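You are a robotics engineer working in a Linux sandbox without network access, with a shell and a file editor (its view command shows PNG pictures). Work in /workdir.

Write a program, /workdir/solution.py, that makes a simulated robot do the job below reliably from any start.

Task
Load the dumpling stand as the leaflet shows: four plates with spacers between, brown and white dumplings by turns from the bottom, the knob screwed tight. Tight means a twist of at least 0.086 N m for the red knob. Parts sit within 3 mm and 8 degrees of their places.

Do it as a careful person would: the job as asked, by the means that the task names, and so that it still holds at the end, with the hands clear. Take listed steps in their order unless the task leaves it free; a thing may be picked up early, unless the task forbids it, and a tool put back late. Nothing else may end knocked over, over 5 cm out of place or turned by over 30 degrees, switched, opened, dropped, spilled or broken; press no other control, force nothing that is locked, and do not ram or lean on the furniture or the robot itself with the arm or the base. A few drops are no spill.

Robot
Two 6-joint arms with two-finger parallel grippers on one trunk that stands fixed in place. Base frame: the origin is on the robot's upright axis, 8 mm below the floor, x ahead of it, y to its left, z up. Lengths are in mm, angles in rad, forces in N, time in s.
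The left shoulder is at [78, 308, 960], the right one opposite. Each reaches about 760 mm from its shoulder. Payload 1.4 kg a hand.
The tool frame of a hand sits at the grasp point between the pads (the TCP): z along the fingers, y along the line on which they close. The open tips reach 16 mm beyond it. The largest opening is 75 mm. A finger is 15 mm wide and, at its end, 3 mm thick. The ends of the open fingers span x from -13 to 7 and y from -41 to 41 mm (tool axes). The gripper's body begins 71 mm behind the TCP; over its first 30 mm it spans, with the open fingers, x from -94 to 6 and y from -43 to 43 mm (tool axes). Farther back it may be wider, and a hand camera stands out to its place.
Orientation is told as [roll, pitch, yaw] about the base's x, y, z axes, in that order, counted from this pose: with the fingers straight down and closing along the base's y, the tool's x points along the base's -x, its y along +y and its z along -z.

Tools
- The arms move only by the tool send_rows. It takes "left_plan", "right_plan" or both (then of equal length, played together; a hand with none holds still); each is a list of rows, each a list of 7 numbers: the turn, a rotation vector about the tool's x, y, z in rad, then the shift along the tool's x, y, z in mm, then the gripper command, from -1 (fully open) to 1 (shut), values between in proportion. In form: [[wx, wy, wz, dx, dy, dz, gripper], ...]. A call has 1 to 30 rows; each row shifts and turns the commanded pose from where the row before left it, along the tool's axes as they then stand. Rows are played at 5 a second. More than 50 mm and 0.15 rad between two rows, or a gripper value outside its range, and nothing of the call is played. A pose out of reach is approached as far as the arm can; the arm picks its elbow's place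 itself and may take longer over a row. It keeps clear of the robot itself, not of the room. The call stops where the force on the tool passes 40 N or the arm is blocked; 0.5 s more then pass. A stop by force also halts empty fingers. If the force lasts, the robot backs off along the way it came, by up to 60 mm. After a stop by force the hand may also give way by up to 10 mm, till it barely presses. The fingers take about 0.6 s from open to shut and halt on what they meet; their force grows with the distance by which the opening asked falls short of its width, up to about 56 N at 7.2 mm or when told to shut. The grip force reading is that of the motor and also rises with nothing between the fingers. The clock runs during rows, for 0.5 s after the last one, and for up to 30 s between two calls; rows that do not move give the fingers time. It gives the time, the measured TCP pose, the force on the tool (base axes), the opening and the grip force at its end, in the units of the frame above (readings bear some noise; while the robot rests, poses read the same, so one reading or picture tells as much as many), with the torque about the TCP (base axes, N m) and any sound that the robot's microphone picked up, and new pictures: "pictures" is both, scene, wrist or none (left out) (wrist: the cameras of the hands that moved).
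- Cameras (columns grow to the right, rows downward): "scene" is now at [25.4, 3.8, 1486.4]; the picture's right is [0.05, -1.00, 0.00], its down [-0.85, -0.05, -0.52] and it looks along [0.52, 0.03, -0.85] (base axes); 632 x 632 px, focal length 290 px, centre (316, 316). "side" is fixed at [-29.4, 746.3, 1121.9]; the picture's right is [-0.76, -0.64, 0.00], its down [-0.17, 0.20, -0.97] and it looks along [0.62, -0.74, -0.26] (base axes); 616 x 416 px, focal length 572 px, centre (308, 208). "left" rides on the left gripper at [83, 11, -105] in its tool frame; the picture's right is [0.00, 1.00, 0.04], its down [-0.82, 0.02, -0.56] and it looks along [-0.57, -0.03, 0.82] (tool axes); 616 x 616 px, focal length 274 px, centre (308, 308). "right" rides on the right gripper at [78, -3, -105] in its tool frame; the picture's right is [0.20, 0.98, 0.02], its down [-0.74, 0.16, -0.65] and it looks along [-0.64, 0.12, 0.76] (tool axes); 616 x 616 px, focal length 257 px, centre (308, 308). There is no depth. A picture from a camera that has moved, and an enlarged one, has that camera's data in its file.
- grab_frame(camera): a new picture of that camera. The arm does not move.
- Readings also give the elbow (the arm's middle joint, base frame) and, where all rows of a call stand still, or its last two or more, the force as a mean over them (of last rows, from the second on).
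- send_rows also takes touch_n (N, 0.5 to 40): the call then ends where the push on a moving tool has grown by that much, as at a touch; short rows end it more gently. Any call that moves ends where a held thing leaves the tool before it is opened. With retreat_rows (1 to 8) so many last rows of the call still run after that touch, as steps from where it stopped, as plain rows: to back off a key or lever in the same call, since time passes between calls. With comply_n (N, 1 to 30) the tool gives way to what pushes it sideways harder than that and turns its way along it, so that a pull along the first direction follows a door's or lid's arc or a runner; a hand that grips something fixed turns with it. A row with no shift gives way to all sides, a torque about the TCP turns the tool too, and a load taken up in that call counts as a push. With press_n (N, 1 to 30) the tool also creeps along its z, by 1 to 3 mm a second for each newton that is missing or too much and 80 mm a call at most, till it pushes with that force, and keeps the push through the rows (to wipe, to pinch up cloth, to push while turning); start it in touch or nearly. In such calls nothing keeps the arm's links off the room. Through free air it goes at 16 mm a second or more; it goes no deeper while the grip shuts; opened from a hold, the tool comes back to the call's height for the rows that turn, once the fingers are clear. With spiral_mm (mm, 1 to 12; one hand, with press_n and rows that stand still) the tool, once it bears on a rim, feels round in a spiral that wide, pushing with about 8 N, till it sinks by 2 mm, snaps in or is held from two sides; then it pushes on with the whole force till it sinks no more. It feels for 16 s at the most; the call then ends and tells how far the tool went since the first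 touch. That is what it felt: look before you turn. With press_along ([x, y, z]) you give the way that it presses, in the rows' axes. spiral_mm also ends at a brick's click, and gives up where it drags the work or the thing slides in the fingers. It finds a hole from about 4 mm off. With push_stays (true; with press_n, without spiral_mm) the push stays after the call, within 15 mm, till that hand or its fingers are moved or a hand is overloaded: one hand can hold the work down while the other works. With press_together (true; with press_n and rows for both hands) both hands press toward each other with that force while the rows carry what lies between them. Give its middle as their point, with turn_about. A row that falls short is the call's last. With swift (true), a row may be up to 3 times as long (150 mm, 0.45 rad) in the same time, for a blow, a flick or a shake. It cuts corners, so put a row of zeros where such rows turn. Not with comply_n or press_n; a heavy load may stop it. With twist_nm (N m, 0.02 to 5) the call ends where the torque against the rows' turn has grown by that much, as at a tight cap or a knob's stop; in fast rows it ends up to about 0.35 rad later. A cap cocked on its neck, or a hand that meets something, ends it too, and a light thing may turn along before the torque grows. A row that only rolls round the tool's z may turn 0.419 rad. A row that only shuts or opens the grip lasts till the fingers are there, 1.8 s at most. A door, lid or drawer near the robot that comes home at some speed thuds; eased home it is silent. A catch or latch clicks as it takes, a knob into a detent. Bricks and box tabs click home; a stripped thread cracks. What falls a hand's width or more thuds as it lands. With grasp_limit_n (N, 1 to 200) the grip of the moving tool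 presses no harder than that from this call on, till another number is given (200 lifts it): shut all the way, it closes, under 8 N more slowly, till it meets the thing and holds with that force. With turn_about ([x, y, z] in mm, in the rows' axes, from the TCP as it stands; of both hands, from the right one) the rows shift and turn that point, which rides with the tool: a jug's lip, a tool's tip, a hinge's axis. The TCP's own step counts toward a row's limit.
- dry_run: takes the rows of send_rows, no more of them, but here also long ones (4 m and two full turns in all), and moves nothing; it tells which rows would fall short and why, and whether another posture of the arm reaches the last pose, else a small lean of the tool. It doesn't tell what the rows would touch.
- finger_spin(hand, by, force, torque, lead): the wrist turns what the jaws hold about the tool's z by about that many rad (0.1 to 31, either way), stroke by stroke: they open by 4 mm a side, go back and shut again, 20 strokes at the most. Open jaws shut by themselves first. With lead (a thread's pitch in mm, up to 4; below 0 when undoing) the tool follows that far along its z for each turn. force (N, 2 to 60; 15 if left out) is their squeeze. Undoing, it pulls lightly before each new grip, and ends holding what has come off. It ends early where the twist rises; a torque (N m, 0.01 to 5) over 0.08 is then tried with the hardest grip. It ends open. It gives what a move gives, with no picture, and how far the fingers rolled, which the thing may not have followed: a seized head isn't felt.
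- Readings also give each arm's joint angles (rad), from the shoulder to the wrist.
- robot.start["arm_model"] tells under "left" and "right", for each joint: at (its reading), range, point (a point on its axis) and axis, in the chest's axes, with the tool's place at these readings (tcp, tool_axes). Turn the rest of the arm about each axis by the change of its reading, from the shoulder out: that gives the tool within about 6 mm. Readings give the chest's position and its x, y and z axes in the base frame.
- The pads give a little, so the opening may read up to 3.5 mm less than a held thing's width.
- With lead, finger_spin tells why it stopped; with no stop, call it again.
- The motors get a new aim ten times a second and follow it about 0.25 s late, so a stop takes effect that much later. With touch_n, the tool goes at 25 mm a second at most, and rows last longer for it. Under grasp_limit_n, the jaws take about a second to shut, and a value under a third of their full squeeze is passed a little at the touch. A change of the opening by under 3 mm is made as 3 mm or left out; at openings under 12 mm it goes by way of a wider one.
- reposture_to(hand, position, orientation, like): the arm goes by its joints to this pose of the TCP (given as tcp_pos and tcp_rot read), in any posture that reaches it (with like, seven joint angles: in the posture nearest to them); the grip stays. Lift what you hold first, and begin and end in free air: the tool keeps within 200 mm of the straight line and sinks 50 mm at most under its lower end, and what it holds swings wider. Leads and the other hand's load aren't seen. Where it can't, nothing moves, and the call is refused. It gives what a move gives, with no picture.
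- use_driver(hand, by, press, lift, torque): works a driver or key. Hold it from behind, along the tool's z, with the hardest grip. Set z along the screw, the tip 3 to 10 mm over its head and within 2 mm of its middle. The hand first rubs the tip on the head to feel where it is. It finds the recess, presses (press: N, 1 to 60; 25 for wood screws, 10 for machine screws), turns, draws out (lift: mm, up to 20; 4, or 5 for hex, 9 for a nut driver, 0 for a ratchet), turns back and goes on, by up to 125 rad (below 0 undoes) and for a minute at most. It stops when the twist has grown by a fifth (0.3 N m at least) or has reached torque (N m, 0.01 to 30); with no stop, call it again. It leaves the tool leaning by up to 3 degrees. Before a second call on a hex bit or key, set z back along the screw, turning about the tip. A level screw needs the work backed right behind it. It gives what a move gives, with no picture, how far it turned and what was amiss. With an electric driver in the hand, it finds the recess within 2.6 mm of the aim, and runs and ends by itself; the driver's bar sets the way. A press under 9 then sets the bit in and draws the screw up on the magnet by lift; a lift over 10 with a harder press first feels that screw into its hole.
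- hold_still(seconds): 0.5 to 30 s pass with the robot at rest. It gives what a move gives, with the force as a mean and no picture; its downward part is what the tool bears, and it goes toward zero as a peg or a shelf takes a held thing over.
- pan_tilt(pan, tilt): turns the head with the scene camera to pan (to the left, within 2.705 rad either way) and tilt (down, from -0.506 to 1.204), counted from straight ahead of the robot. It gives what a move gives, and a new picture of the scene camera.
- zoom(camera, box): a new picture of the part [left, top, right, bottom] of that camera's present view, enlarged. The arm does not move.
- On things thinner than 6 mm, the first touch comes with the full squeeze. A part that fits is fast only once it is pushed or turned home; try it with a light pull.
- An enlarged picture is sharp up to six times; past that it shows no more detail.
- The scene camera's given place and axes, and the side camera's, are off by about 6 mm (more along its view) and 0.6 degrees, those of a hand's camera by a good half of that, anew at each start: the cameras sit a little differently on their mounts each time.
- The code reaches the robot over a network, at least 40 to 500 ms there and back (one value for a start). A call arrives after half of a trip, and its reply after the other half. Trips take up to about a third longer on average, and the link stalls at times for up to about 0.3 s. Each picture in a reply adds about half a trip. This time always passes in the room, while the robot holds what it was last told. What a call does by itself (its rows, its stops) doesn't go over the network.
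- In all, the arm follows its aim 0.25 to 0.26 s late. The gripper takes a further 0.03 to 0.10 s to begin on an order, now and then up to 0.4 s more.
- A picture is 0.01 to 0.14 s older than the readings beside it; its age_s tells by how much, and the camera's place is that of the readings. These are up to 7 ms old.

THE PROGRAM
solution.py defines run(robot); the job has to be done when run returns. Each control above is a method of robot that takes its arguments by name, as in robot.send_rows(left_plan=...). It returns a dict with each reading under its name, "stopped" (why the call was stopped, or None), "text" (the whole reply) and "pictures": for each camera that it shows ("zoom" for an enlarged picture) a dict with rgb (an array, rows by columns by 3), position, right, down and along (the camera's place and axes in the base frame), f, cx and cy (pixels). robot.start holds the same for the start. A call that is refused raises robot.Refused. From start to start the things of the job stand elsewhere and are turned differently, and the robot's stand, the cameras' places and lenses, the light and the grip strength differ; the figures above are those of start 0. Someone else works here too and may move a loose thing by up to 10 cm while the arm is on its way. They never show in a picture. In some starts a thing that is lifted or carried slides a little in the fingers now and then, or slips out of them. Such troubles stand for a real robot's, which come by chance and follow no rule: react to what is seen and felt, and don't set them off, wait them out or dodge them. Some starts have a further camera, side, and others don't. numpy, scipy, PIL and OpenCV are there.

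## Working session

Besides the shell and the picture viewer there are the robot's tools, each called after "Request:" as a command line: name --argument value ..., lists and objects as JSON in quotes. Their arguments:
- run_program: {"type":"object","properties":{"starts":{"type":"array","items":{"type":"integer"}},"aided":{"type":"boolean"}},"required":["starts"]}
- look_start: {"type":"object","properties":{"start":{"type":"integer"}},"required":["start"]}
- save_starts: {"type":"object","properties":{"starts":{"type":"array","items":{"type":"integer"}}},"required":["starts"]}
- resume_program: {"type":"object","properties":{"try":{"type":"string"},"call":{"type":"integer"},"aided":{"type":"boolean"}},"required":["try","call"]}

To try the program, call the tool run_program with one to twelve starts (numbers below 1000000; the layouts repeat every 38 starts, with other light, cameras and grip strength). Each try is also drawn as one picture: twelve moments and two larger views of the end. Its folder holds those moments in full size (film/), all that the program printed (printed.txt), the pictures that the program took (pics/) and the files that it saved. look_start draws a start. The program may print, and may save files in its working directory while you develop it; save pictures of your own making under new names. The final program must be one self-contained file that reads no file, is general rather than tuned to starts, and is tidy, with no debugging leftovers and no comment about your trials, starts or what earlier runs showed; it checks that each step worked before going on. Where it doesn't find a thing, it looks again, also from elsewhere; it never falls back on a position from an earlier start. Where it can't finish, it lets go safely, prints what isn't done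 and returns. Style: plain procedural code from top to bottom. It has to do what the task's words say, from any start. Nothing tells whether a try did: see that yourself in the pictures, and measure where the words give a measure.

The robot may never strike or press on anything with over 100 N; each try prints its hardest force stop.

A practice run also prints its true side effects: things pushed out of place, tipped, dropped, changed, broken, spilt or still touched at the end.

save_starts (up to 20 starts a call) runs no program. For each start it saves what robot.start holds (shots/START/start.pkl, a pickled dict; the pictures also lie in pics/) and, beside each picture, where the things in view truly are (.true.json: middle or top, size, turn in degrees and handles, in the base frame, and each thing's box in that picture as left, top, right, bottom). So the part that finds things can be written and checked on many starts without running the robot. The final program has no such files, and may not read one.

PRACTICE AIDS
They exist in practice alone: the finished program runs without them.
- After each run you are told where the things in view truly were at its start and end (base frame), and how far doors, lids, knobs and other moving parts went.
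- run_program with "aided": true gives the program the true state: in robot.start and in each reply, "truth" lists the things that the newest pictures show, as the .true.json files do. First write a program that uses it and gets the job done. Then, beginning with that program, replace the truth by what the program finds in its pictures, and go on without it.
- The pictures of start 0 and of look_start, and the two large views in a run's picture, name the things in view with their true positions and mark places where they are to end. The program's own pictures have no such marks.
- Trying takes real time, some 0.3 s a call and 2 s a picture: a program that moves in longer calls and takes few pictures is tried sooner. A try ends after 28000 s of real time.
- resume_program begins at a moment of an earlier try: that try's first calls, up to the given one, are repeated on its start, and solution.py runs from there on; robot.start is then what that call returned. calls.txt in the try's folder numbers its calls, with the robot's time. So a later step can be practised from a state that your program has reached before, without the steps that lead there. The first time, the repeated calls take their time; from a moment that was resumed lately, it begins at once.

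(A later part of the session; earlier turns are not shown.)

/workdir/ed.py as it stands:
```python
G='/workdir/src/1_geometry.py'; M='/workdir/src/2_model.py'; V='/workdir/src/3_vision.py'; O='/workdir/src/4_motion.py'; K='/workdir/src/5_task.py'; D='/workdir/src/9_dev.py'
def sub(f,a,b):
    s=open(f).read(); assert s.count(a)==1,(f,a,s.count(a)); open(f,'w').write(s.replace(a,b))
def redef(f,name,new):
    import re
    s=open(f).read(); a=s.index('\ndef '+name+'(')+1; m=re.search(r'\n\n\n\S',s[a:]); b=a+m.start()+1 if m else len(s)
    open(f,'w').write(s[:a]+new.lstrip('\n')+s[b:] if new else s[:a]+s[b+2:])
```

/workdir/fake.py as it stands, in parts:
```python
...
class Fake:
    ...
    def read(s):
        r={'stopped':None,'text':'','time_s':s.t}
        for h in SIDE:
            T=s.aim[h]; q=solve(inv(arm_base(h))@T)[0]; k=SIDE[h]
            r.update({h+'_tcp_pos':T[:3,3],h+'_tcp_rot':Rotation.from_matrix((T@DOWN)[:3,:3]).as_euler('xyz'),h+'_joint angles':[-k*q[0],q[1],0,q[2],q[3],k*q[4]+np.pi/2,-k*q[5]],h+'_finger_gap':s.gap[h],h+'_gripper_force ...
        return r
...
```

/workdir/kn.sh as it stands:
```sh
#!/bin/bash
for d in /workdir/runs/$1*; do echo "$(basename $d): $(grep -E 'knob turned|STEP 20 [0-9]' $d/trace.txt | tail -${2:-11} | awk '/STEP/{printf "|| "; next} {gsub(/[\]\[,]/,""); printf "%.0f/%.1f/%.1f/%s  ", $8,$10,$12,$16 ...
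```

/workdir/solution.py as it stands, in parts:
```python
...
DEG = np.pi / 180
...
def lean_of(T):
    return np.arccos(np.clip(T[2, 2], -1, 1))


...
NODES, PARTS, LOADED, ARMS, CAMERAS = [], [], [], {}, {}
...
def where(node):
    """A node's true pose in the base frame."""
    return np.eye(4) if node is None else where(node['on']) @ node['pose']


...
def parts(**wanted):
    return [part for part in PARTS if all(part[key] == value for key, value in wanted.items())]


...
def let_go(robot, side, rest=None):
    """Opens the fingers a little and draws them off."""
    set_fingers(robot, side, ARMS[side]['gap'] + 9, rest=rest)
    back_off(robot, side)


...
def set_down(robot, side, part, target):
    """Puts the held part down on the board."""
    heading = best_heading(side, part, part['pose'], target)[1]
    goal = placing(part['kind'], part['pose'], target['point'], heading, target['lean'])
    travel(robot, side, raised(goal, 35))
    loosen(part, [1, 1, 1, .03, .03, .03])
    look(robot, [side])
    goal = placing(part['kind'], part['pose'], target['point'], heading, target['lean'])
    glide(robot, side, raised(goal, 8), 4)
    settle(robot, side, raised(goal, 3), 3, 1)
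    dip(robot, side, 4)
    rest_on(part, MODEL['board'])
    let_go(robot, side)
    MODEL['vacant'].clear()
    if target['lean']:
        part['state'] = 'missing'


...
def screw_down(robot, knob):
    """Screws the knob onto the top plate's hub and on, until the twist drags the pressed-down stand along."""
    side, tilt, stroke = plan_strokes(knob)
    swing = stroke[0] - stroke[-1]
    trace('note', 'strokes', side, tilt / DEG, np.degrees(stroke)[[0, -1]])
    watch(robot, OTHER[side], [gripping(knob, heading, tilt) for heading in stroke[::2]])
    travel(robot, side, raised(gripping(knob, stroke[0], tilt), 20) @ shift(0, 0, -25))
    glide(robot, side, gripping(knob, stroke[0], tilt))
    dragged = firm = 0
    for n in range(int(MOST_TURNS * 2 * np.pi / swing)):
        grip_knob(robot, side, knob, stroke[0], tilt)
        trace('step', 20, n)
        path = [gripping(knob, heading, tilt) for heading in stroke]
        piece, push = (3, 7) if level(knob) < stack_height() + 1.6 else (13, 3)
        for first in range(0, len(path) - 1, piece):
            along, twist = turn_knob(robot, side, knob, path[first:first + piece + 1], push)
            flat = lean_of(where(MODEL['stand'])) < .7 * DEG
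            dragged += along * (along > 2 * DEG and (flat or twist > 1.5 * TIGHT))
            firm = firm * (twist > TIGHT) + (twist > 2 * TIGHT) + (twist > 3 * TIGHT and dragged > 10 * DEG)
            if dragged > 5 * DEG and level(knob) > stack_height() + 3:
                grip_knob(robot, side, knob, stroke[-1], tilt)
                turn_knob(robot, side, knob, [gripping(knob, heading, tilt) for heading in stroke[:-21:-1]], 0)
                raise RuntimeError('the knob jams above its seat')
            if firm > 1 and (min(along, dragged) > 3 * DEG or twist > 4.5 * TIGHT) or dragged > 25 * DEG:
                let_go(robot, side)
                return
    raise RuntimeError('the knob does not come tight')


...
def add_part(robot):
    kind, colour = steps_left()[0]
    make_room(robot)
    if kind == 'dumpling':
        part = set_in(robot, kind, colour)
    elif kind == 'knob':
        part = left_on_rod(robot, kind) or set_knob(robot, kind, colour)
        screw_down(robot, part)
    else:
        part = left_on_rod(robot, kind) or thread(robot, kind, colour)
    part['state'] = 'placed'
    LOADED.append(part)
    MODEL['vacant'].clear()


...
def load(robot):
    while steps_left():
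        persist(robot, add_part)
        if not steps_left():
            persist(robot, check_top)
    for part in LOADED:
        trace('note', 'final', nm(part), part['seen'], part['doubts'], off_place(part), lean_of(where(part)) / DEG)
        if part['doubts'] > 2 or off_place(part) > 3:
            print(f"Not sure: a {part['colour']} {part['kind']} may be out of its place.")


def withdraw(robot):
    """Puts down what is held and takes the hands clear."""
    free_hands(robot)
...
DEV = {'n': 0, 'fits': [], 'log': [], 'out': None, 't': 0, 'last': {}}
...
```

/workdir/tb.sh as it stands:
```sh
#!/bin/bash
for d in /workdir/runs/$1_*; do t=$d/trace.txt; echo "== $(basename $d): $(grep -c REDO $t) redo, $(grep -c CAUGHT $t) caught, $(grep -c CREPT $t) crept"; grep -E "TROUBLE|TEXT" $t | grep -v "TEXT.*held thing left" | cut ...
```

```bash
cd /workdir; rm -rf src_v12; cp -r src src_v12; ./tb.sh 067 | cut -c1-130; python3 fin3.py 067 | grep -E "\(|\[" | cut -c1-200; sed -e 's/06\[25\]/067/' /tmp/sq.py > /tmp/sq2.py; python3 /tmp/sq2.py; ./kn.sh 067 | cut -c1-160 | tail -14; for f in runs/067*/trace.txt; do grep "NOTE final" $f | awk '{if($8>m)m=$8; if($9>l)l=$9} END{printf "%s/%s ",m,l}'; done; grep -h END runs/067*/trace.txt | tr '\n' ' '
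```

```text
== 067_start153: 2 redo, 0 caught, 0 crept
== 067_start155: 0 redo, 0 caught, 0 crept
[160 272s] NOTE TROUBLE something has been moved 
== 067_start157: 2 redo, 0 caught, 0 crept
[52 122s] NOTE TROUBLE the left arm was stopped: stopped in row 7 (left hand): the held thing left the tool; t
== 067_start159: 0 redo, 0 caught, 0 crept
[67 135s] NOTE TROUBLE something has been moved 
== 067_start161: 0 redo, 0 caught, 0 crept
== 067_start163: 0 redo, 0 caught, 0 crept
[177 295s] NOTE TROUBLE something has been moved 
== 067_start165: 1 redo, 0 caught, 0 crept
[227 330s] NOTE TROUBLE the dumpling is not where it was 
== 067_start167: 1 redo, 0 caught, 0 crept
== 067_start171: 0 redo, 0 caught, 0 crept
[624 895s] NOTE TROUBLE the spacer is not where it was 
== 067_start173: 1 redo, 0 caught, 1 crept
== 067_start176: 0 redo, 0 caught, 0 crept
[193 345s] NOTE TROUBLE the dumpling is not where it was 
== 067_start178: 0 redo, 0 caught, 0 crept
79 [-0.19  0.01  0.06  9.09] [0.51 0.62 0.06 0.4 ] [1.3 1.3 1.3 1.4 1.4 1.5 1.5 1.6 1.6 1.9]
152
final F [0.67 0.77 0.89 1.   1.15 1.7 ] slipped 0
squeezes [ 0 35 78 38  1]
with contact 2
first gap [-0.63 -0.06  0.33] F [0.2  0.47 0.6  0.73 0.94]
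0 0.2: 0.0-1.3 0/0  1.3-1.8 0/0  1.8-2.3 0/6  2.3-2.8 0/0  2.8-5.0 0/0  
0.2 0.35: 0.0-1.3 0/0  1.3-1.8 0/0  1.8-2.3 0/10  2.3-2.8 0/0  2.8-5.0 0/0  
0.35 0.5: 0.0-1.3 0/0  1.3-1.8 0/0  1.8-2.3 0/33  2.3-2.8 0/0  2.8-5.0 0/0  
0.5 0.6: 0.0-1.3 0/0  1.3-1.8 0/0  1.8-2.3 0/43  2.3-2.8 0/0  2.8-5.0 0/0  
0.6 0.7: 0.0-1.3 0/0  1.3-1.8 0/1  1.8-2.3 2/52  2.3-2.8 0/0  2.8-5.0 0/2  
0.7 0.9: 0.0-1.3 0/0  1.3-1.8 0/0  1.8-2.3 0/12  2.3-2.8 0/0  2.8-5.0 0/0  
067_start153: 0/178.2/0.0/0.03  0/178.1/0.0/0.02  -0/178.1/0.1/0.06  0/178.1/0.0/0.03  0/178.1/0.0/0.05  0/178.0/0.0/0.04  || 0/178.0/0.1/0.08  0/177.9/0.0/0.09
067_start155: 0/177.6/0.1/0.03  0/177.8/0.0/0.03  -0/178.1/0.1/0.02  0/178.1/0.0/-0.01  0/178.2/0.0/0.0  0/178.1/0.0/0.03  || 0/178.0/0.0/0.03  0/177.8/0.0/0.1 
067_start157: -0/177.9/0.0/0.03  0/177.9/0.0/0.04  0/178.0/0.2/0.02  0/178.0/0.2/-0.01  0/178.0/0.1/-0.02  0/177.9/0.2/0.04  -0/177.9/0.1/0.0  || 0/177.8/0.1/0.
067_start159: 0/178.6/0.0/0.05  -0/178.5/0.1/0.04  0/178.5/0.2/0.01  0/178.4/0.2/-0.02  0/178.4/0.1/-0.01  0/178.3/0.0/0.0  0/178.3/0.0/0.05  || 0/178.4/0.1/0.1
067_start161: 0/178.7/0.2/0.02  0/178.5/0.0/0.0  0/178.5/0.0/0.01  0/178.4/0.1/0.01  || 0/178.5/0.0/0.04  0/178.6/0.1/0.14  0/178.6/0.1/0.21  3/178.5/0.1/0.26  
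067_start163: -0/178.3/0.1/0.02  0/178.3/0.1/0.04  || 0/178.3/0.1/0.05  0/178.2/0.1/0.01  0/178.2/0.0/0.04  0/178.2/0.0/0.11  0/178.1/0.2/0.23  0/178.1/0.2/0.26
067_start165: -0/178.6/0.0/0.02  -0/178.6/0.1/0.02  0/178.6/0.0/0.01  0/178.5/0.0/0.02  0/178.5/0.3/0.03  0/178.4/0.2/0.08  0/178.4/0.1/0.17  2/178.2/0.0/0.24  
067_start167: -0/178.4/0.0/0.03  0/178.3/0.0/0.02  0/178.2/0.1/0.04  0/178.2/0.0/-0.03  0/178.1/0.1/0.0  0/178.2/0.1/0.11  0/178.1/0.0/0.15  || 0/178.1/0.0/0.13
067_start171: -0/178.4/0.1/-0.01  -0/178.4/0.1/-0.01  0/178.3/0.0/0.02  0/178.2/0.0/0.0  || 0/178.1/0.1/0.0  0/178.0/0.1/0.05  0/178.0/0.1/0.04  0/178.1/0.1/0.1
067_start173: 0/178.5/0.0/0.0  0/178.6/0.1/0.04  0/178.4/0.3/-0.02  0/178.3/0.2/0.01  0/178.2/0.2/0.1  0/178.3/0.1/0.18  0/178.3/0.1/0.21  || 2/178.3/0.1/0.2  1
067_start176: -0/178.3/0.0/0.02  -0/178.2/0.0/0.03  0/178.2/0.0/0.0  0/178.2/0.1/0.05  0/178.1/0.1/0.08  0/178.1/0.1/0.0  0/177.8/0.1/0.04  0/177.7/0.2/0.16  0/
067_start178: 0/177.9/0.2/0.02  0/178.1/0.2/0.04  0/178.1/0.3/0.03  -0/178.0/0.1/0.07  0/177.9/0.1/0.05  || 0/177.9/0.1/0.1  0/177.8/0.0/0.13  0/177.6/0.0/0.16 
1.07/0.85 2.11/0.93 1.26/1.54 1.33/0.86 1.83/1.53 1.79/0.93 2.62/0.94 1.45/1.22 1.29/1.17 1.43/1.06 1.81/0.64 1.22/0.92 [1594 2718s] END 20 cpu 148.33 [1537 2208s] END 20 cpu 135.31 [1670 2189s] END 20 cpu 157.71 [1463 2000s] END 20 cpu 141.29 [1389 1857s] END 20 cpu 127.45 [1678 2410s] END 20 cpu 141.02 [1658 2146s] END 20 cpu 139.71 [1623 2122s] END 20 cpu 137.09 [1678 2438s] END 20 cpu 140.70 [1615 2630s] END 20 cpu 149.19 [1567 2544s] END 20 cpu 147.65 [1457 2445s] END 20 cpu 132.81 
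```

View /workdir/runs/067_start178/film.png

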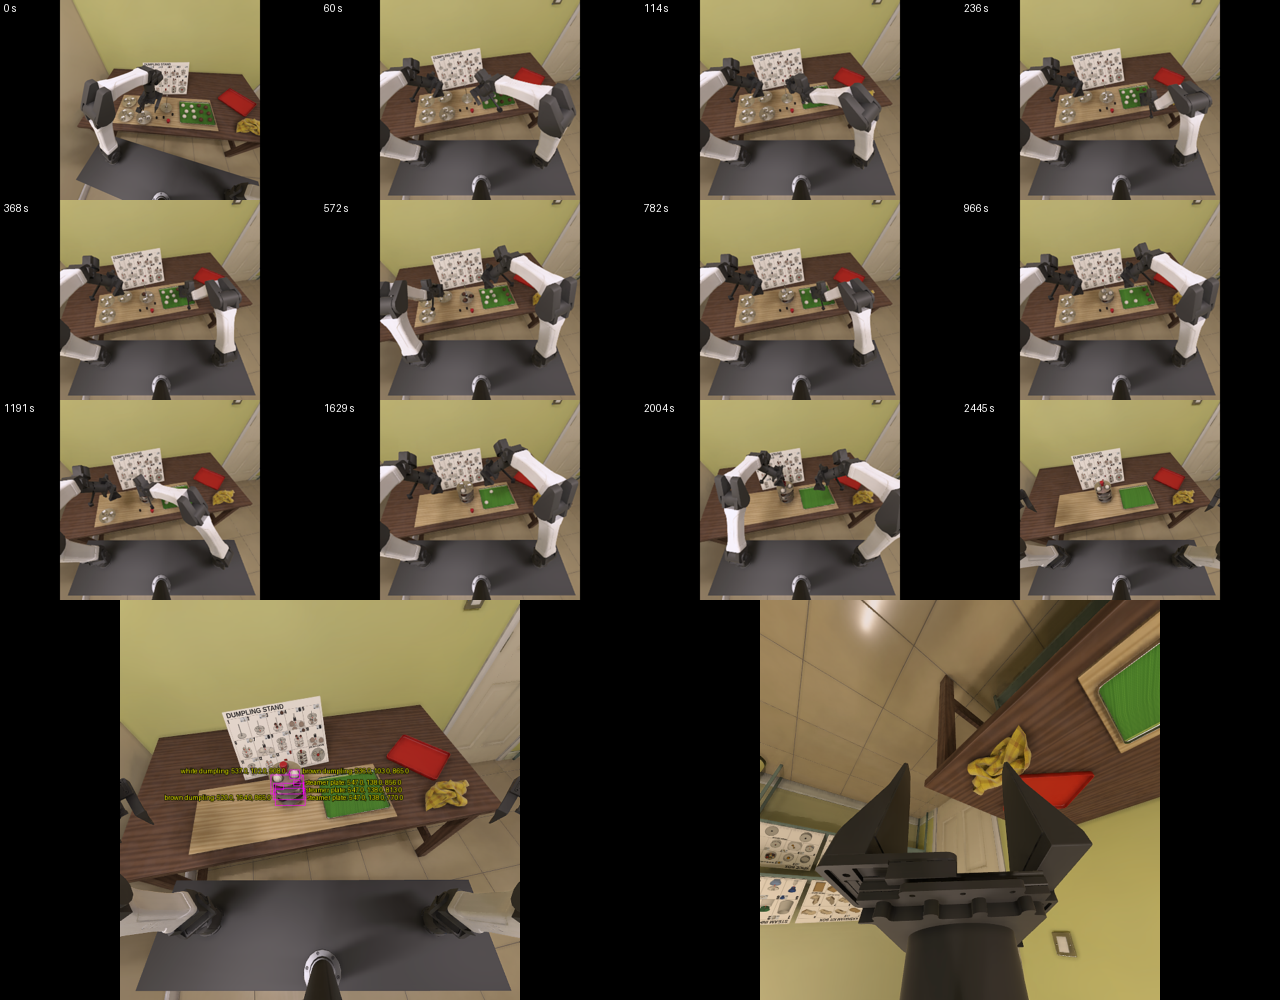

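```bash
cd /workdir && cat > /tmp/e.py <<'E'
from ed import *
sub(K,"""                let_go(robot, side)
                return
    raise RuntimeError('the knob does not come tight')""","""                let_go(robot, side)
                return twist
    raise RuntimeError('the knob does not come tight')""")
sub(K,'''"""Screws the knob onto the top plate's hub and on, until the twist drags the pressed-down stand along."""''','''"""Screws the knob down until the twist drags the pressed-down stand along. Gives that twist."""''')
sub(K,"        screw_down(robot, part)","        part['twist'] = screw_down(robot, part)")
sub(K,"""may be out of its place.")
""","""may be out of its place.")
    print(f"The stand is loaded: parts within {max(map(off_place, LOADED)):.1f} mm and "
          f"{max(lean_of(where(part)) for part in LOADED) / DEG:.0f} degrees, "
          f"knob twisted with {parts(kind='knob')[0]['twist']:.2f} N m.")
""")
E
PYTHONPATH=. python3 /tmp/e.py; cat final.sh; ./final.sh; wc solution.py; cat > /tmp/lint.py <<'E'
import ast,builtins,re,collections
src=open('/workdir/solution.py').read(); t=ast.parse(src)
top=collections.Counter()
for n in t.body:
    if isinstance(n,ast.FunctionDef): top[n.name]+=1
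    elif isinstance(n,(ast.Import,ast.ImportFrom)):
        for a in n.names: top[a.asname or a.name]+=1
    elif isinstance(n,ast.Assign):
        for x in n.targets:
            for y in ast.walk(x):
                if isinstance(y,ast.Name) and isinstance(y.ctx,ast.Store): top[y.id]+=1
loads=collections.Counter(n.id for n in ast.walk(t) if isinstance(n,ast.Name) and isinstance(n.ctx,ast.Load))
print('twice',[k for k,v in top.items() if v>1],'unused',[k for k in top if not loads[k]])
for f in t.body:
    if isinstance(f,ast.FunctionDef):
        st={n.id for n in ast.walk(f) if isinstance(n,ast.Name) and isinstance(n.ctx,ast.Store)}|{n.arg for n in ast.walk(f) if isinstance(n,ast.arg)}|{n.name for n in ast.walk(f) if isinstance(n,(ast.FunctionDef,ast.ExceptHandler)) and n is not f and n.name}
        ld={n.id for n in ast.walk(f) if isinstance(n,ast.Name) and isinstance(n.ctx,ast.Load)}
        u=st-ld-{'_'}; m=ld-st-set(top)-set(dir(builtins))
        if u or m: print(f.name,'unused',u,'missing',m)
print([l for l in src.split('\n') if re.search(r'\b(trace\(|truth|pickle|open\(|DEV|traceback|start \d|run \d|TODO)',l)])
E
python3 /tmp/lint.py; sed -n 1,30p solution.py; grep -n "#" solution.py | grep -v -- "-----" | cut -c1-170; sed -n '/^def parts/,/^def /p' solution.py
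```

```text
#!/bin/sh
cat /workdir/src/[1-5]_*.py | grep -v -E '^\s*trace\(' | sed 's/for n in range(int(MOST_TURNS/for _ in range(int(MOST_TURNS/' > /workdir/solution.py
python3 -m py_compile /workdir/solution.py && awk 'length>120{print "long", NR}' /workdir/solution.py; grep -n -E '[^.]trace|DEV|nm\(' /workdir/solution.py; python3 -m pyflakes /workdir/solution.py 2>&1 | head; wc -l /workdir/solution.py
python3.13: No module named pyflakes
1953 /workdir/solution.py
 1953 11560 89323 solution.py
twice [] unused ['run']
["    if np.trace(G @ MODEL['cov'] @ G.T) > .045 ** 2:"]
"""Loads the dumpling stand: plate, three dumplings and spacer, tier by tier, then screws the knob on.

Cameras, arms and parts are nodes of one model with a common covariance. Every picture refines it by
fitting the parts' outlines, which also calibrates the arms. Lengths are in mm, angles in rad.
"""
import contextlib
import itertools

import cv2
import numpy as np
from scipy.spatial import ConvexHull, cKDTree
from scipy.spatial.transform import Rotation

DEG = np.pi / 180
SIDE = {'left': 1, 'right': -1}
OTHER = {'left': 'right', 'right': 'left'}
RNG = np.random.default_rng(0)
norm = np.linalg.norm
inv = np.linalg.inv


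# ---------------------------------------------------------------- poses and kinematics

JOINT_AXES = (2, 1, 1, 1, 2, 0)
LINKS = ((20, 0, 0), (0, 0, 264), (245, 0, 60), (74, 0, 0), (0, 0, 0), (166.3, 0, -44))
JOINT_LIMITS = np.array([1.7, 1.5, 3.05, 1.535, 1.535, 2.058])
GEAR_PLAY = .0035
DOWN = np.diag([-1., 1, -1, 1])


158:# Turned profiles as (radius, height, mark). A ring marked 1 shows as a silhouette, 2 as a ridge, 3 as a groove.
213:# The hand in the tool frame. A finger is given as (x, z, thickness), the outline of its tip as seen when open.
228:# An arm's unknowns: joint offsets, sag under gravity, gear play, and a rest that changes with the posture.
517:    # The variables: the part's pose against the camera, the common scale, and a swelling of this outline alone.
1525:CREEP = 2.5 * DEG  # a plate is dragged clockwise by about this much when the part above it is turned
def parts(**wanted):
    return [part for part in PARTS if all(part[key] == value for key, value in wanted.items())]


def known_parts():
```

```bash
cd /workdir && wc -l solution.py && python3 /tmp/lint.py; python3 -c "import ast;ast.parse(open('solution.py').read());print('ok')"; grep -n "truth\|open(\|trace" solution.py | head
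```

```text
1953 solution.py
twice [] unused ['run']
["    if np.trace(G @ MODEL['cov'] @ G.T) > .045 ** 2:"]
ok
622:    if np.trace(G @ MODEL['cov'] @ G.T) > .045 ** 2:
```

Request:
run_program --starts '[28,29,30,31,32,33,34,35,36,37]'

```text
start 28: the program ran to its end; ended at 2479 s after 1759 calls; force stops 0; side effects: none; picture: runs/068_start28/film.png
truly, at the start (base frame, mm): stand foot middle [579.0, -137.0, 842.0], turned -166.0 degrees; steamer plate middle [653.0, 28.0, 762.0], turned -176.0 degrees; brown dumpling middle [479.0, -279.0, 772.0], turned -28.0 degrees; brown dumpling middle [543.0, -284.0, 772.0], turned -71.0 degrees; brown dumpling middle [597.0, -292.0, 772.0], turned 105.0 degrees; black spacer middle [487.0, -66.0, 761.0], turned -119.0 degrees; steamer plate middle [664.0, 189.0, 762.0], turned 20.0 degrees; white dumpling middle [460.0, -385.0, 772.0], turned -105.0 degrees; white dumpling middle [510.0, -411.0, 772.0], turned -62.0 degrees; white dumpling middle [578.0, -412.0, 772.0], turned 39.0 degrees; black spacer middle [465.0, -130.0, 761.0], turned -166.0 degrees; steamer plate middle [491.0, 38.0, 762.0], turned -81.0 degrees; brown dumpling middle [454.0, -339.0, 772.0], turned -89.0 degrees; brown dumpling middle [522.0, -335.0, 772.0], turned -60.0 degrees; brown dumpling middle [587.0, -353.0, 772.0], turned -131.0 degrees; black spacer middle [477.0, -174.0, 761.0], turned -14.0 degrees
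truly, at the end (base frame, mm): stand foot middle [578.0, -130.0, 842.0], turned -177.0 degrees; steamer plate middle [578.0, -130.0, 822.0], turned 96.0 degrees; brown dumpling middle [564.0, -165.0, 788.0], turned 2.0 degrees; brown dumpling middle [556.0, -101.0, 788.0], turned -82.0 degrees; brown dumpling middle [616.0, -126.0, 874.0], turned -36.0 degrees; black spacer middle [579.0, -130.0, 843.0], turned -158.0 degrees; steamer plate middle [579.0, -130.0, 908.0], turned -142.0 degrees; white dumpling middle [615.0, -123.0, 917.0], turned 144.0 degrees; white dumpling middle [556.0, -101.0, 917.0], turned -17.0 degrees; white dumpling middle [562.0, -164.0, 831.0], turned 52.0 degrees; black spacer middle [579.0, -130.0, 886.0], turned 157.0 degrees; steamer plate middle [578.0, -130.0, 779.0], turned 97.0 degrees; brown dumpling middle [563.0, -163.0, 874.0], turned -10.0 degrees; brown dumpling middle [615.0, -126.0, 788.0], turned 172.0 degrees; brown dumpling middle [558.0, -99.0, 874.0], turned -127.0 degrees; black spacer middle [578.0, -129.0, 800.0], turned 1.0 degrees
The stand is loaded: parts within 1.7 mm and 1 degrees, knob twisted with 0.25 N m.

start 29: the program ran to its end; ended at 2398 s after 2003 calls; force stops 0; side effects: stand knob is still touched; picture: runs/068_start29/film.png
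truly, at the start (base frame, mm): stand foot middle [531.0, 209.0, 837.0], turned -65.0 degrees; steamer plate middle [547.0, 366.0, 758.0], turned -161.0 degrees; brown dumpling middle [637.0, -149.0, 768.0], turned 136.0 degrees; brown dumpling middle [563.0, -147.0, 768.0], turned 156.0 degrees; brown dumpling middle [514.0, -162.0, 768.0], turned -148.0 degrees; black spacer middle [416.0, 248.0, 757.0], turned 114.0 degrees; steamer plate middle [530.0, 542.0, 758.0], turned 121.0 degrees; white dumpling middle [625.0, -24.0, 768.0], turned -13.0 degrees; white dumpling middle [537.0, -31.0, 768.0], turned -87.0 degrees; white dumpling middle [456.0, -48.0, 768.0], turned 127.0 degrees; black spacer middle [458.0, 169.0, 757.0], turned -165.0 degrees; steamer plate middle [398.0, 363.0, 758.0], turned 10.0 degrees; brown dumpling middle [619.0, -87.0, 768.0], turned -143.0 degrees; brown dumpling middle [563.0, -84.0, 768.0], turned 137.0 degrees; brown dumpling middle [482.0, -100.0, 768.0], turned -99.0 degrees; black spacer middle [437.0, 112.0, 757.0], turned -134.0 degrees
truly, at the end (base frame, mm): stand foot middle [503.0, 184.0, 837.0], turned -69.0 degrees; steamer plate middle [503.0, 184.0, 817.0], turned 11.0 degrees; brown dumpling middle [532.0, 207.0, 869.0], turned 32.0 degrees; brown dumpling middle [530.0, 209.0, 783.0], turned 58.0 degrees; brown dumpling middle [468.0, 194.0, 783.0], turned -127.0 degrees; black spacer middle [503.0, 184.0, 881.0], turned 109.0 degrees; steamer plate middle [502.0, 184.0, 903.0], turned -105.0 degrees; white dumpling middle [512.0, 148.0, 912.0], turned 36.0 degrees; white dumpling middle [468.0, 196.0, 826.0], turned -80.0 degrees; white dumpling middle [467.0, 193.0, 912.0], turned 166.0 degrees; black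 spacer middle [503.0, 184.0, 796.0], turned 151.0 degrees; steamer plate middle [503.0, 184.0, 775.0], turned -107.0 degrees; brown dumpling middle [510.0, 148.0, 869.0], turned -111.0 degrees; brown dumpling middle [512.0, 149.0, 783.0], turned 163.0 degrees; brown dumpling middle [468.0, 196.0, 869.0], turned -96.0 degrees; black spacer middle [503.0, 184.0, 839.0], turned -173.0 degrees
Stopped, as the left arm fell short of its aim. Not done: red knob.
The hands may not be clear: the left arm fell short of its aim.

start 30: the program ran to its end; ended at 2311 s after 1551 calls; force stops 0; side effects: none; picture: runs/068_start30/film.png
truly, at the start (base frame, mm): stand foot middle [488.0, 4.0, 841.0], turned -96.0 degrees; steamer plate middle [521.0, 162.0, 761.0], turned -87.0 degrees; brown dumpling middle [513.0, -369.0, 771.0], turned 138.0 degrees; brown dumpling middle [453.0, -360.0, 771.0], turned -6.0 degrees; brown dumpling middle [379.0, -357.0, 771.0], turned 23.0 degrees; black spacer middle [378.0, 34.0, 760.0], turned -64.0 degrees; steamer plate middle [516.0, 312.0, 761.0], turned -28.0 degrees; white dumpling middle [523.0, -211.0, 771.0], turned 79.0 degrees; white dumpling middle [446.0, -218.0, 771.0], turned -52.0 degrees; white dumpling middle [363.0, -246.0, 771.0], turned -23.0 degrees; black spacer middle [366.0, -5.0, 760.0], turned 18.0 degrees; steamer plate middle [372.0, 148.0, 761.0], turned 90.0 degrees; brown dumpling middle [504.0, -290.0, 771.0], turned -41.0 degrees; brown dumpling middle [454.0, -294.0, 771.0], turned -50.0 degrees; brown dumpling middle [362.0, -306.0, 771.0], turned -143.0 degrees; black spacer middle [363.0, -85.0, 760.0], turned -39.0 degrees
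truly, at the end (base frame, mm): stand foot middle [488.0, 7.0, 841.0], turned -107.0 degrees; steamer plate middle [488.0, 7.0, 821.0], turned 113.0 degrees; brown dumpling middle [523.0, 21.0, 872.0], turned 37.0 degrees; brown dumpling middle [522.0, 21.0, 787.0], turned -123.0 degrees; brown dumpling middle [484.0, -30.0, 787.0], turned 125.0 degrees; black spacer middle [488.0, 8.0, 799.0], turned -72.0 degrees; steamer plate middle [488.0, 7.0, 778.0], turned -127.0 degrees; white dumpling middle [458.0, 29.0, 915.0], turned 75.0 degrees; white dumpling middle [458.0, 29.0, 829.0], turned -50.0 degrees; white dumpling middle [483.0, -30.0, 915.0], turned -14.0 degrees; black spacer middle [489.0, 8.0, 842.0], turned -13.0 degrees; steamer plate middle [488.0, 7.0, 863.0], turned -8.0 degrees; brown dumpling middle [459.0, 30.0, 872.0], turned -59.0 degrees; brown dumpling middle [459.0, 29.0, 787.0], turned -63.0 degrees; brown dumpling middle [483.0, -29.0, 872.0], turned -143.0 degrees; black spacer middle [488.0, 8.0, 885.0], turned -118.0 degrees
The stand is loaded: parts within 1.3 mm and 1 degrees, knob twisted with 0.12 N m.

start 31: the program ran to its end; ended at 2274 s after 1409 calls; force stops 0; side effects: none; picture: runs/068_start31/film.png
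truly, at the start (base frame, mm): stand foot middle [479.0, 92.0, 835.0], turned -100.0 degrees; steamer plate middle [531.0, 246.0, 753.0], turned 35.0 degrees; brown dumpling middle [396.0, -272.0, 763.0], turned -59.0 degrees; brown dumpling middle [388.0, -199.0, 763.0], turned 90.0 degrees; brown dumpling middle [385.0, -117.0, 763.0], turned 99.0 degrees; black spacer middle [395.0, 119.0, 752.0], turned -36.0 degrees; steamer plate middle [515.0, 426.0, 753.0], turned -147.0 degrees; white dumpling middle [543.0, -254.0, 763.0], turned 67.0 degrees; white dumpling middle [519.0, -194.0, 763.0], turned -159.0 degrees; white dumpling middle [495.0, -107.0, 763.0], turned 87.0 degrees; black spacer middle [396.0, 80.0, 752.0], turned 61.0 degrees; steamer plate middle [371.0, 251.0, 753.0], turned 12.0 degrees; brown dumpling middle [477.0, -263.0, 763.0], turned 94.0 degrees; brown dumpling middle [452.0, -195.0, 763.0], turned 120.0 degrees; brown dumpling middle [444.0, -111.0, 763.0], turned -42.0 degrees; black spacer middle [382.0, 10.0, 752.0], turned -22.0 degrees
truly, at the end (base frame, mm): stand foot middle [498.0, 100.0, 835.0], turned -124.0 degrees; steamer plate middle [498.0, 100.0, 814.0], turned -136.0 degrees; brown dumpling middle [535.0, 110.0, 779.0], turned 154.0 degrees; brown dumpling middle [536.0, 108.0, 867.0], turned -62.0 degrees; brown dumpling middle [488.0, 63.0, 779.0], turned 105.0 degrees; black spacer middle [499.0, 100.0, 836.0], turned -102.0 degrees; steamer plate middle [498.0, 100.0, 858.0], turned -19.0 degrees; white dumpling middle [535.0, 110.0, 912.0], turned -62.0 degrees; white dumpling middle [487.0, 63.0, 912.0], turned -142.0 degrees; white dumpling middle [471.0, 128.0, 912.0], turned 61.0 degrees; black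 spacer middle [498.0, 101.0, 792.0], turned 69.0 degrees; steamer plate middle [498.0, 100.0, 770.0], turned -135.0 degrees; brown dumpling middle [470.0, 127.0, 779.0], turned 67.0 degrees; brown dumpling middle [473.0, 129.0, 867.0], turned 42.0 degrees; brown dumpling middle [487.0, 64.0, 867.0], turned -31.0 degrees; black spacer middle [498.0, 101.0, 880.0], turned -36.0 degrees
The stand is loaded: parts within 1.1 mm and 1 degrees, knob twisted with 0.33 N m.

start 32: the program ran to its end; ended at 2304 s after 1692 calls; force stops 0; side effects: none; picture: runs/068_start32/film.png
truly, at the start (base frame, mm): stand foot middle [584.0, -205.0, 844.0], turned -112.0 degrees; steamer plate middle [660.0, -52.0, 765.0], turned 150.0 degrees; brown dumpling middle [529.0, -571.0, 775.0], turned 39.0 degrees; brown dumpling middle [483.0, -564.0, 775.0], turned -34.0 degrees; brown dumpling middle [394.0, -530.0, 775.0], turned -80.0 degrees; black spacer middle [494.0, -124.0, 764.0], turned 15.0 degrees; steamer plate middle [713.0, 106.0, 765.0], turned -139.0 degrees; white dumpling middle [557.0, -462.0, 775.0], turned 89.0 degrees; white dumpling middle [513.0, -450.0, 775.0], turned 100.0 degrees; white dumpling middle [429.0, -421.0, 775.0], turned 119.0 degrees; black spacer middle [478.0, -190.0, 764.0], turned 150.0 degrees; steamer plate middle [515.0, -15.0, 765.0], turned -178.0 degrees; brown dumpling middle [541.0, -524.0, 775.0], turned 133.0 degrees; brown dumpling middle [480.0, -497.0, 775.0], turned -58.0 degrees; brown dumpling middle [417.0, -468.0, 775.0], turned -17.0 degrees; black spacer middle [472.0, -254.0, 764.0], turned -14.0 degrees
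truly, at the end (base frame, mm): stand foot middle [579.0, -72.0, 844.0], turned -111.0 degrees; steamer plate middle [579.0, -72.0, 782.0], turned -22.0 degrees; brown dumpling middle [558.0, -41.0, 875.0], turned 56.0 degrees; brown dumpling middle [566.0, -106.0, 790.0], turned 56.0 degrees; brown dumpling middle [616.0, -66.0, 790.0], turned -177.0 degrees; black spacer middle [580.0, -71.0, 845.0], turned -18.0 degrees; steamer plate middle [580.0, -71.0, 909.0], turned 99.0 degrees; white dumpling middle [564.0, -106.0, 833.0], turned 159.0 degrees; white dumpling middle [557.0, -42.0, 918.0], turned 91.0 degrees; white dumpling middle [616.0, -66.0, 918.0], turned 13.0 degrees; black spacer middle [580.0, -71.0, 888.0], turned -170.0 degrees; steamer plate middle [579.0, -72.0, 867.0], turned -24.0 degrees; brown dumpling middle [617.0, -67.0, 875.0], turned 67.0 degrees; brown dumpling middle [556.0, -44.0, 790.0], turned -46.0 degrees; brown dumpling middle [565.0, -105.0, 875.0], turned 90.0 degrees; black spacer middle [580.0, -72.0, 803.0], turned -62.0 degrees
The stand is loaded: parts within 1.4 mm and 1 degrees, knob twisted with 0.21 N m.

start 33: the program ran to its end; ended at 2549 s after 1565 calls; force stops 0; side effects: none; picture: runs/068_start33/film.png
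truly, at the start (base frame, mm): stand foot middle [430.0, -96.0, 851.0], turned -82.0 degrees; steamer plate middle [509.0, 63.0, 767.0], turned 3.0 degrees; brown dumpling middle [424.0, -454.0, 777.0], turned -77.0 degrees; brown dumpling middle [359.0, -437.0, 777.0], turned -2.0 degrees; brown dumpling middle [293.0, -443.0, 777.0], turned -39.0 degrees; black spacer middle [360.0, -21.0, 766.0], turned -96.0 degrees; steamer plate middle [542.0, 237.0, 767.0], turned 5.0 degrees; white dumpling middle [474.0, -341.0, 777.0], turned -118.0 degrees; white dumpling middle [407.0, -321.0, 777.0], turned -140.0 degrees; white dumpling middle [322.0, -290.0, 777.0], turned 34.0 degrees; black spacer middle [352.0, -70.0, 766.0], turned 105.0 degrees; steamer plate middle [355.0, 82.0, 767.0], turned -35.0 degrees; brown dumpling middle [454.0, -415.0, 777.0], turned -79.0 degrees; brown dumpling middle [372.0, -389.0, 777.0], turned -13.0 degrees; brown dumpling middle [308.0, -358.0, 777.0], turned -107.0 degrees; black spacer middle [341.0, -137.0, 766.0], turned 74.0 degrees
truly, at the end (base frame, mm): stand foot middle [439.0, -99.0, 851.0], turned -86.0 degrees; steamer plate middle [439.0, -100.0, 830.0], turned -127.0 degrees; brown dumpling middle [408.0, -77.0, 794.0], turned -55.0 degrees; brown dumpling middle [409.0, -76.0, 885.0], turned 38.0 degrees; brown dumpling middle [436.0, -139.0, 794.0], turned 102.0 degrees; black spacer middle [440.0, -99.0, 853.0], turned -97.0 degrees; steamer plate middle [439.0, -100.0, 876.0], turned -128.0 degrees; white dumpling middle [475.0, -82.0, 930.0], turned 148.0 degrees; white dumpling middle [408.0, -76.0, 839.0], turned -121.0 degrees; white dumpling middle [437.0, -139.0, 930.0], turned 20.0 degrees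; black spacer middle [440.0, -99.0, 807.0], turned 103.0 degrees; steamer plate middle [439.0, -100.0, 785.0], turned -126.0 degrees; brown dumpling middle [476.0, -83.0, 794.0], turned 120.0 degrees; brown dumpling middle [476.0, -84.0, 885.0], turned -79.0 degrees; brown dumpling middle [434.0, -140.0, 885.0], turned 2.0 degrees; black spacer middle [440.0, -99.0, 898.0], turned 36.0 degrees
The stand is loaded: parts within 1.6 mm and 1 degrees, knob twisted with 0.32 N m.

start 34: the program ran to its end; ended at 2213 s after 1579 calls; force stops 0; side effects: none; picture: runs/068_start34/film.png
truly, at the start (base frame, mm): stand foot middle [475.0, -165.0, 847.0], turned 73.0 degrees; steamer plate middle [545.0, -10.0, 766.0], turned 151.0 degrees; brown dumpling middle [388.0, -519.0, 776.0], turned 62.0 degrees; brown dumpling middle [334.0, -499.0, 776.0], turned -22.0 degrees; brown dumpling middle [264.0, -465.0, 776.0], turned 106.0 degrees; black spacer middle [365.0, -104.0, 765.0], turned 117.0 degrees; steamer plate middle [565.0, 152.0, 766.0], turned 114.0 degrees; white dumpling middle [452.0, -390.0, 776.0], turned -90.0 degrees; white dumpling middle [378.0, -352.0, 776.0], turned -51.0 degrees; white dumpling middle [318.0, -346.0, 776.0], turned -109.0 degrees; black spacer middle [358.0, -152.0, 765.0], turned -124.0 degrees; steamer plate middle [385.0, 18.0, 766.0], turned 92.0 degrees; brown dumpling middle [421.0, -440.0, 776.0], turned -81.0 degrees; brown dumpling middle [345.0, -430.0, 776.0], turned -66.0 degrees; brown dumpling middle [287.0, -408.0, 776.0], turned -46.0 degrees; black spacer middle [322.0, -195.0, 765.0], turned 81.0 degrees
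truly, at the end (base frame, mm): stand foot middle [476.0, -148.0, 847.0], turned 45.0 degrees; steamer plate middle [475.0, -148.0, 914.0], turned -41.0 degrees; brown dumpling middle [513.0, -159.0, 880.0], turned -87.0 degrees; brown dumpling middle [465.0, -114.0, 792.0], turned -21.0 degrees; brown dumpling middle [466.0, -112.0, 880.0], turned 149.0 degrees; black spacer middle [476.0, -148.0, 805.0], turned 73.0 degrees; steamer plate middle [476.0, -149.0, 870.0], turned -45.0 degrees; white dumpling middle [513.0, -158.0, 836.0], turned 103.0 degrees; white dumpling middle [463.0, -114.0, 923.0], turned -46.0 degrees; white dumpling middle [449.0, -176.0, 923.0], turned -39.0 degrees; black spacer middle [476.0, -148.0, 849.0], turned -153.0 degrees; steamer plate middle [476.0, -149.0, 827.0], turned -46.0 degrees; brown dumpling middle [514.0, -157.0, 792.0], turned 137.0 degrees; brown dumpling middle [450.0, -177.0, 792.0], turned 13.0 degrees; brown dumpling middle [449.0, -176.0, 880.0], turned 48.0 degrees; black spacer middle [476.0, -148.0, 892.0], turned 18.0 degrees
The stand is loaded: parts within 1.4 mm and 1 degrees, knob twisted with 0.22 N m.

start 35: the program ran to its end; ended at 2660 s after 1469 calls; force stops 0; side effects: none; picture: runs/068_start35/film.png
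truly, at the start (base frame, mm): stand foot middle [478.0, -155.0, 839.0], turned 172.0 degrees; steamer plate middle [575.0, -9.0, 756.0], turned -165.0 degrees; brown dumpling middle [478.0, -511.0, 766.0], turned 157.0 degrees; brown dumpling middle [400.0, -501.0, 766.0], turned 102.0 degrees; brown dumpling middle [336.0, -482.0, 766.0], turned 166.0 degrees; black spacer middle [399.0, -97.0, 755.0], turned -11.0 degrees; steamer plate middle [600.0, 150.0, 756.0], turned -67.0 degrees; white dumpling middle [484.0, -388.0, 766.0], turned 118.0 degrees; white dumpling middle [429.0, -365.0, 766.0], turned -163.0 degrees; white dumpling middle [357.0, -371.0, 766.0], turned 106.0 degrees; black spacer middle [385.0, -126.0, 755.0], turned -98.0 degrees; steamer plate middle [411.0, 5.0, 756.0], turned 177.0 degrees; brown dumpling middle [483.0, -448.0, 766.0], turned -77.0 degrees; brown dumpling middle [419.0, -430.0, 766.0], turned -69.0 degrees; brown dumpling middle [360.0, -418.0, 766.0], turned -154.0 degrees; black spacer middle [384.0, -195.0, 755.0], turned -116.0 degrees
truly, at the end (base frame, mm): stand foot middle [475.0, -153.0, 839.0], turned 160.0 degrees; steamer plate middle [475.0, -153.0, 862.0], turned 99.0 degrees; brown dumpling middle [451.0, -123.0, 872.0], turned -178.0 degrees; brown dumpling middle [451.0, -124.0, 783.0], turned 126.0 degrees; brown dumpling middle [514.0, -146.0, 872.0], turned 91.0 degrees; black spacer middle [476.0, -153.0, 840.0], turned -19.0 degrees; steamer plate middle [475.0, -153.0, 818.0], turned 101.0 degrees; white dumpling middle [514.0, -144.0, 916.0], turned 13.0 degrees; white dumpling middle [450.0, -125.0, 827.0], turned -163.0 degrees; white dumpling middle [464.0, -190.0, 916.0], turned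 -178.0 degrees; black spacer middle [476.0, -152.0, 796.0], turned -122.0 degrees; steamer plate middle [476.0, -153.0, 907.0], turned 102.0 degrees; brown dumpling middle [463.0, -189.0, 783.0], turned -25.0 degrees; brown dumpling middle [515.0, -147.0, 783.0], turned 177.0 degrees; brown dumpling middle [461.0, -190.0, 872.0], turned -52.0 degrees; black spacer middle [476.0, -153.0, 885.0], turned -144.0 degrees
The stand is loaded: parts within 1.9 mm and 1 degrees, knob twisted with 0.26 N m.

start 36: the program ran to its end; ended at 1964 s after 1459 calls; force stops 0; side effects: none; picture: runs/068_start36/film.png
truly, at the start (base frame, mm): stand foot middle [573.0, -65.0, 841.0], turned -101.0 degrees; steamer plate middle [626.0, 81.0, 759.0], turned 128.0 degrees; brown dumpling middle [584.0, -465.0, 769.0], turned 110.0 degrees; brown dumpling middle [512.0, -450.0, 769.0], turned 118.0 degrees; brown dumpling middle [446.0, -453.0, 769.0], turned 115.0 degrees; black spacer middle [477.0, -21.0, 758.0], turned -36.0 degrees; steamer plate middle [629.0, 239.0, 759.0], turned -179.0 degrees; white dumpling middle [588.0, -325.0, 769.0], turned -45.0 degrees; white dumpling middle [539.0, -322.0, 769.0], turned 90.0 degrees; white dumpling middle [470.0, -310.0, 769.0], turned 134.0 degrees; black spacer middle [498.0, -73.0, 758.0], turned -70.0 degrees; steamer plate middle [476.0, 87.0, 759.0], turned -61.0 degrees; brown dumpling middle [601.0, -396.0, 769.0], turned 61.0 degrees; brown dumpling middle [514.0, -373.0, 769.0], turned 152.0 degrees; brown dumpling middle [451.0, -379.0, 769.0], turned 84.0 degrees; black spacer middle [471.0, -131.0, 758.0], turned -141.0 degrees
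truly, at the end (base frame, mm): stand foot middle [587.0, -64.0, 841.0], turned -115.0 degrees; steamer plate middle [587.0, -63.0, 864.0], turned -22.0 degrees; brown dumpling middle [624.0, -56.0, 874.0], turned -1.0 degrees; brown dumpling middle [563.0, -35.0, 785.0], turned 120.0 degrees; brown dumpling middle [574.0, -100.0, 785.0], turned -177.0 degrees; black spacer middle [587.0, -63.0, 842.0], turned -55.0 degrees; steamer plate middle [587.0, -64.0, 820.0], turned -19.0 degrees; white dumpling middle [624.0, -58.0, 918.0], turned -165.0 degrees; white dumpling middle [624.0, -56.0, 829.0], turned -33.0 degrees; white dumpling middle [574.0, -98.0, 829.0], turned 170.0 degrees; black spacer middle [587.0, -63.0, 798.0], turned -92.0 degrees; steamer plate middle [587.0, -64.0, 909.0], turned -141.0 degrees; brown dumpling middle [574.0, -99.0, 874.0], turned 95.0 degrees; brown dumpling middle [625.0, -57.0, 785.0], turned 25.0 degrees; brown dumpling middle [563.0, -34.0, 874.0], turned 87.0 degrees; black spacer middle [587.0, -64.0, 887.0], turned -171.0 degrees
The stand is loaded: parts within 2.2 mm and 1 degrees, knob twisted with 0.38 N m.

start 37: the program ran to its end; ended at 2230 s after 1418 calls; force stops 0; side effects: none; picture: runs/068_start37/film.png
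truly, at the start (base frame, mm): stand foot middle [462.0, -55.0, 835.0], turned -93.0 degrees; steamer plate middle [532.0, 133.0, 751.0], turned -98.0 degrees; brown dumpling middle [438.0, -386.0, 761.0], turned -47.0 degrees; brown dumpling middle [347.0, -361.0, 761.0], turned -163.0 degrees; brown dumpling middle [293.0, -348.0, 761.0], turned 93.0 degrees; black spacer middle [366.0, 64.0, 750.0], turned -96.0 degrees; steamer plate middle [572.0, 297.0, 751.0], turned -112.0 degrees; white dumpling middle [462.0, -256.0, 761.0], turned 173.0 degrees; white dumpling middle [366.0, -240.0, 761.0], turned 133.0 degrees; white dumpling middle [316.0, -236.0, 761.0], turned 19.0 degrees; black spacer middle [357.0, 19.0, 750.0], turned -20.0 degrees; steamer plate middle [383.0, 174.0, 751.0], turned 34.0 degrees; brown dumpling middle [426.0, -315.0, 761.0], turned 122.0 degrees; brown dumpling middle [375.0, -317.0, 761.0], turned 150.0 degrees; brown dumpling middle [307.0, -301.0, 761.0], turned -18.0 degrees; black spacer middle [335.0, -58.0, 750.0], turned -137.0 degrees
truly, at the end (base frame, mm): stand foot middle [456.0, -53.0, 835.0], turned -103.0 degrees; steamer plate middle [455.0, -53.0, 859.0], turned 108.0 degrees; brown dumpling middle [492.0, -40.0, 777.0], turned 174.0 degrees; brown dumpling middle [492.0, -41.0, 868.0], turned 121.0 degrees; brown dumpling middle [448.0, -91.0, 868.0], turned -143.0 degrees; black spacer middle [456.0, -52.0, 791.0], turned -117.0 degrees; steamer plate middle [456.0, -53.0, 904.0], turned 112.0 degrees; white dumpling middle [448.0, -91.0, 823.0], turned -140.0 degrees; white dumpling middle [425.0, -27.0, 823.0], turned 154.0 degrees; white dumpling middle [451.0, -93.0, 913.0], turned -12.0 degrees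; black spacer middle [456.0, -53.0, 836.0], turned -34.0 degrees; steamer plate middle [456.0, -54.0, 768.0], turned -129.0 degrees; brown dumpling middle [425.0, -29.0, 778.0], turned 107.0 degrees; brown dumpling middle [449.0, -93.0, 778.0], turned 168.0 degrees; brown dumpling middle [426.0, -27.0, 868.0], turned -85.0 degrees; black spacer middle [456.0, -53.0, 881.0], turned 144.0 degrees
The stand is loaded: parts within 1.0 mm and 1 degrees, knob twisted with 0.30 N m.
```

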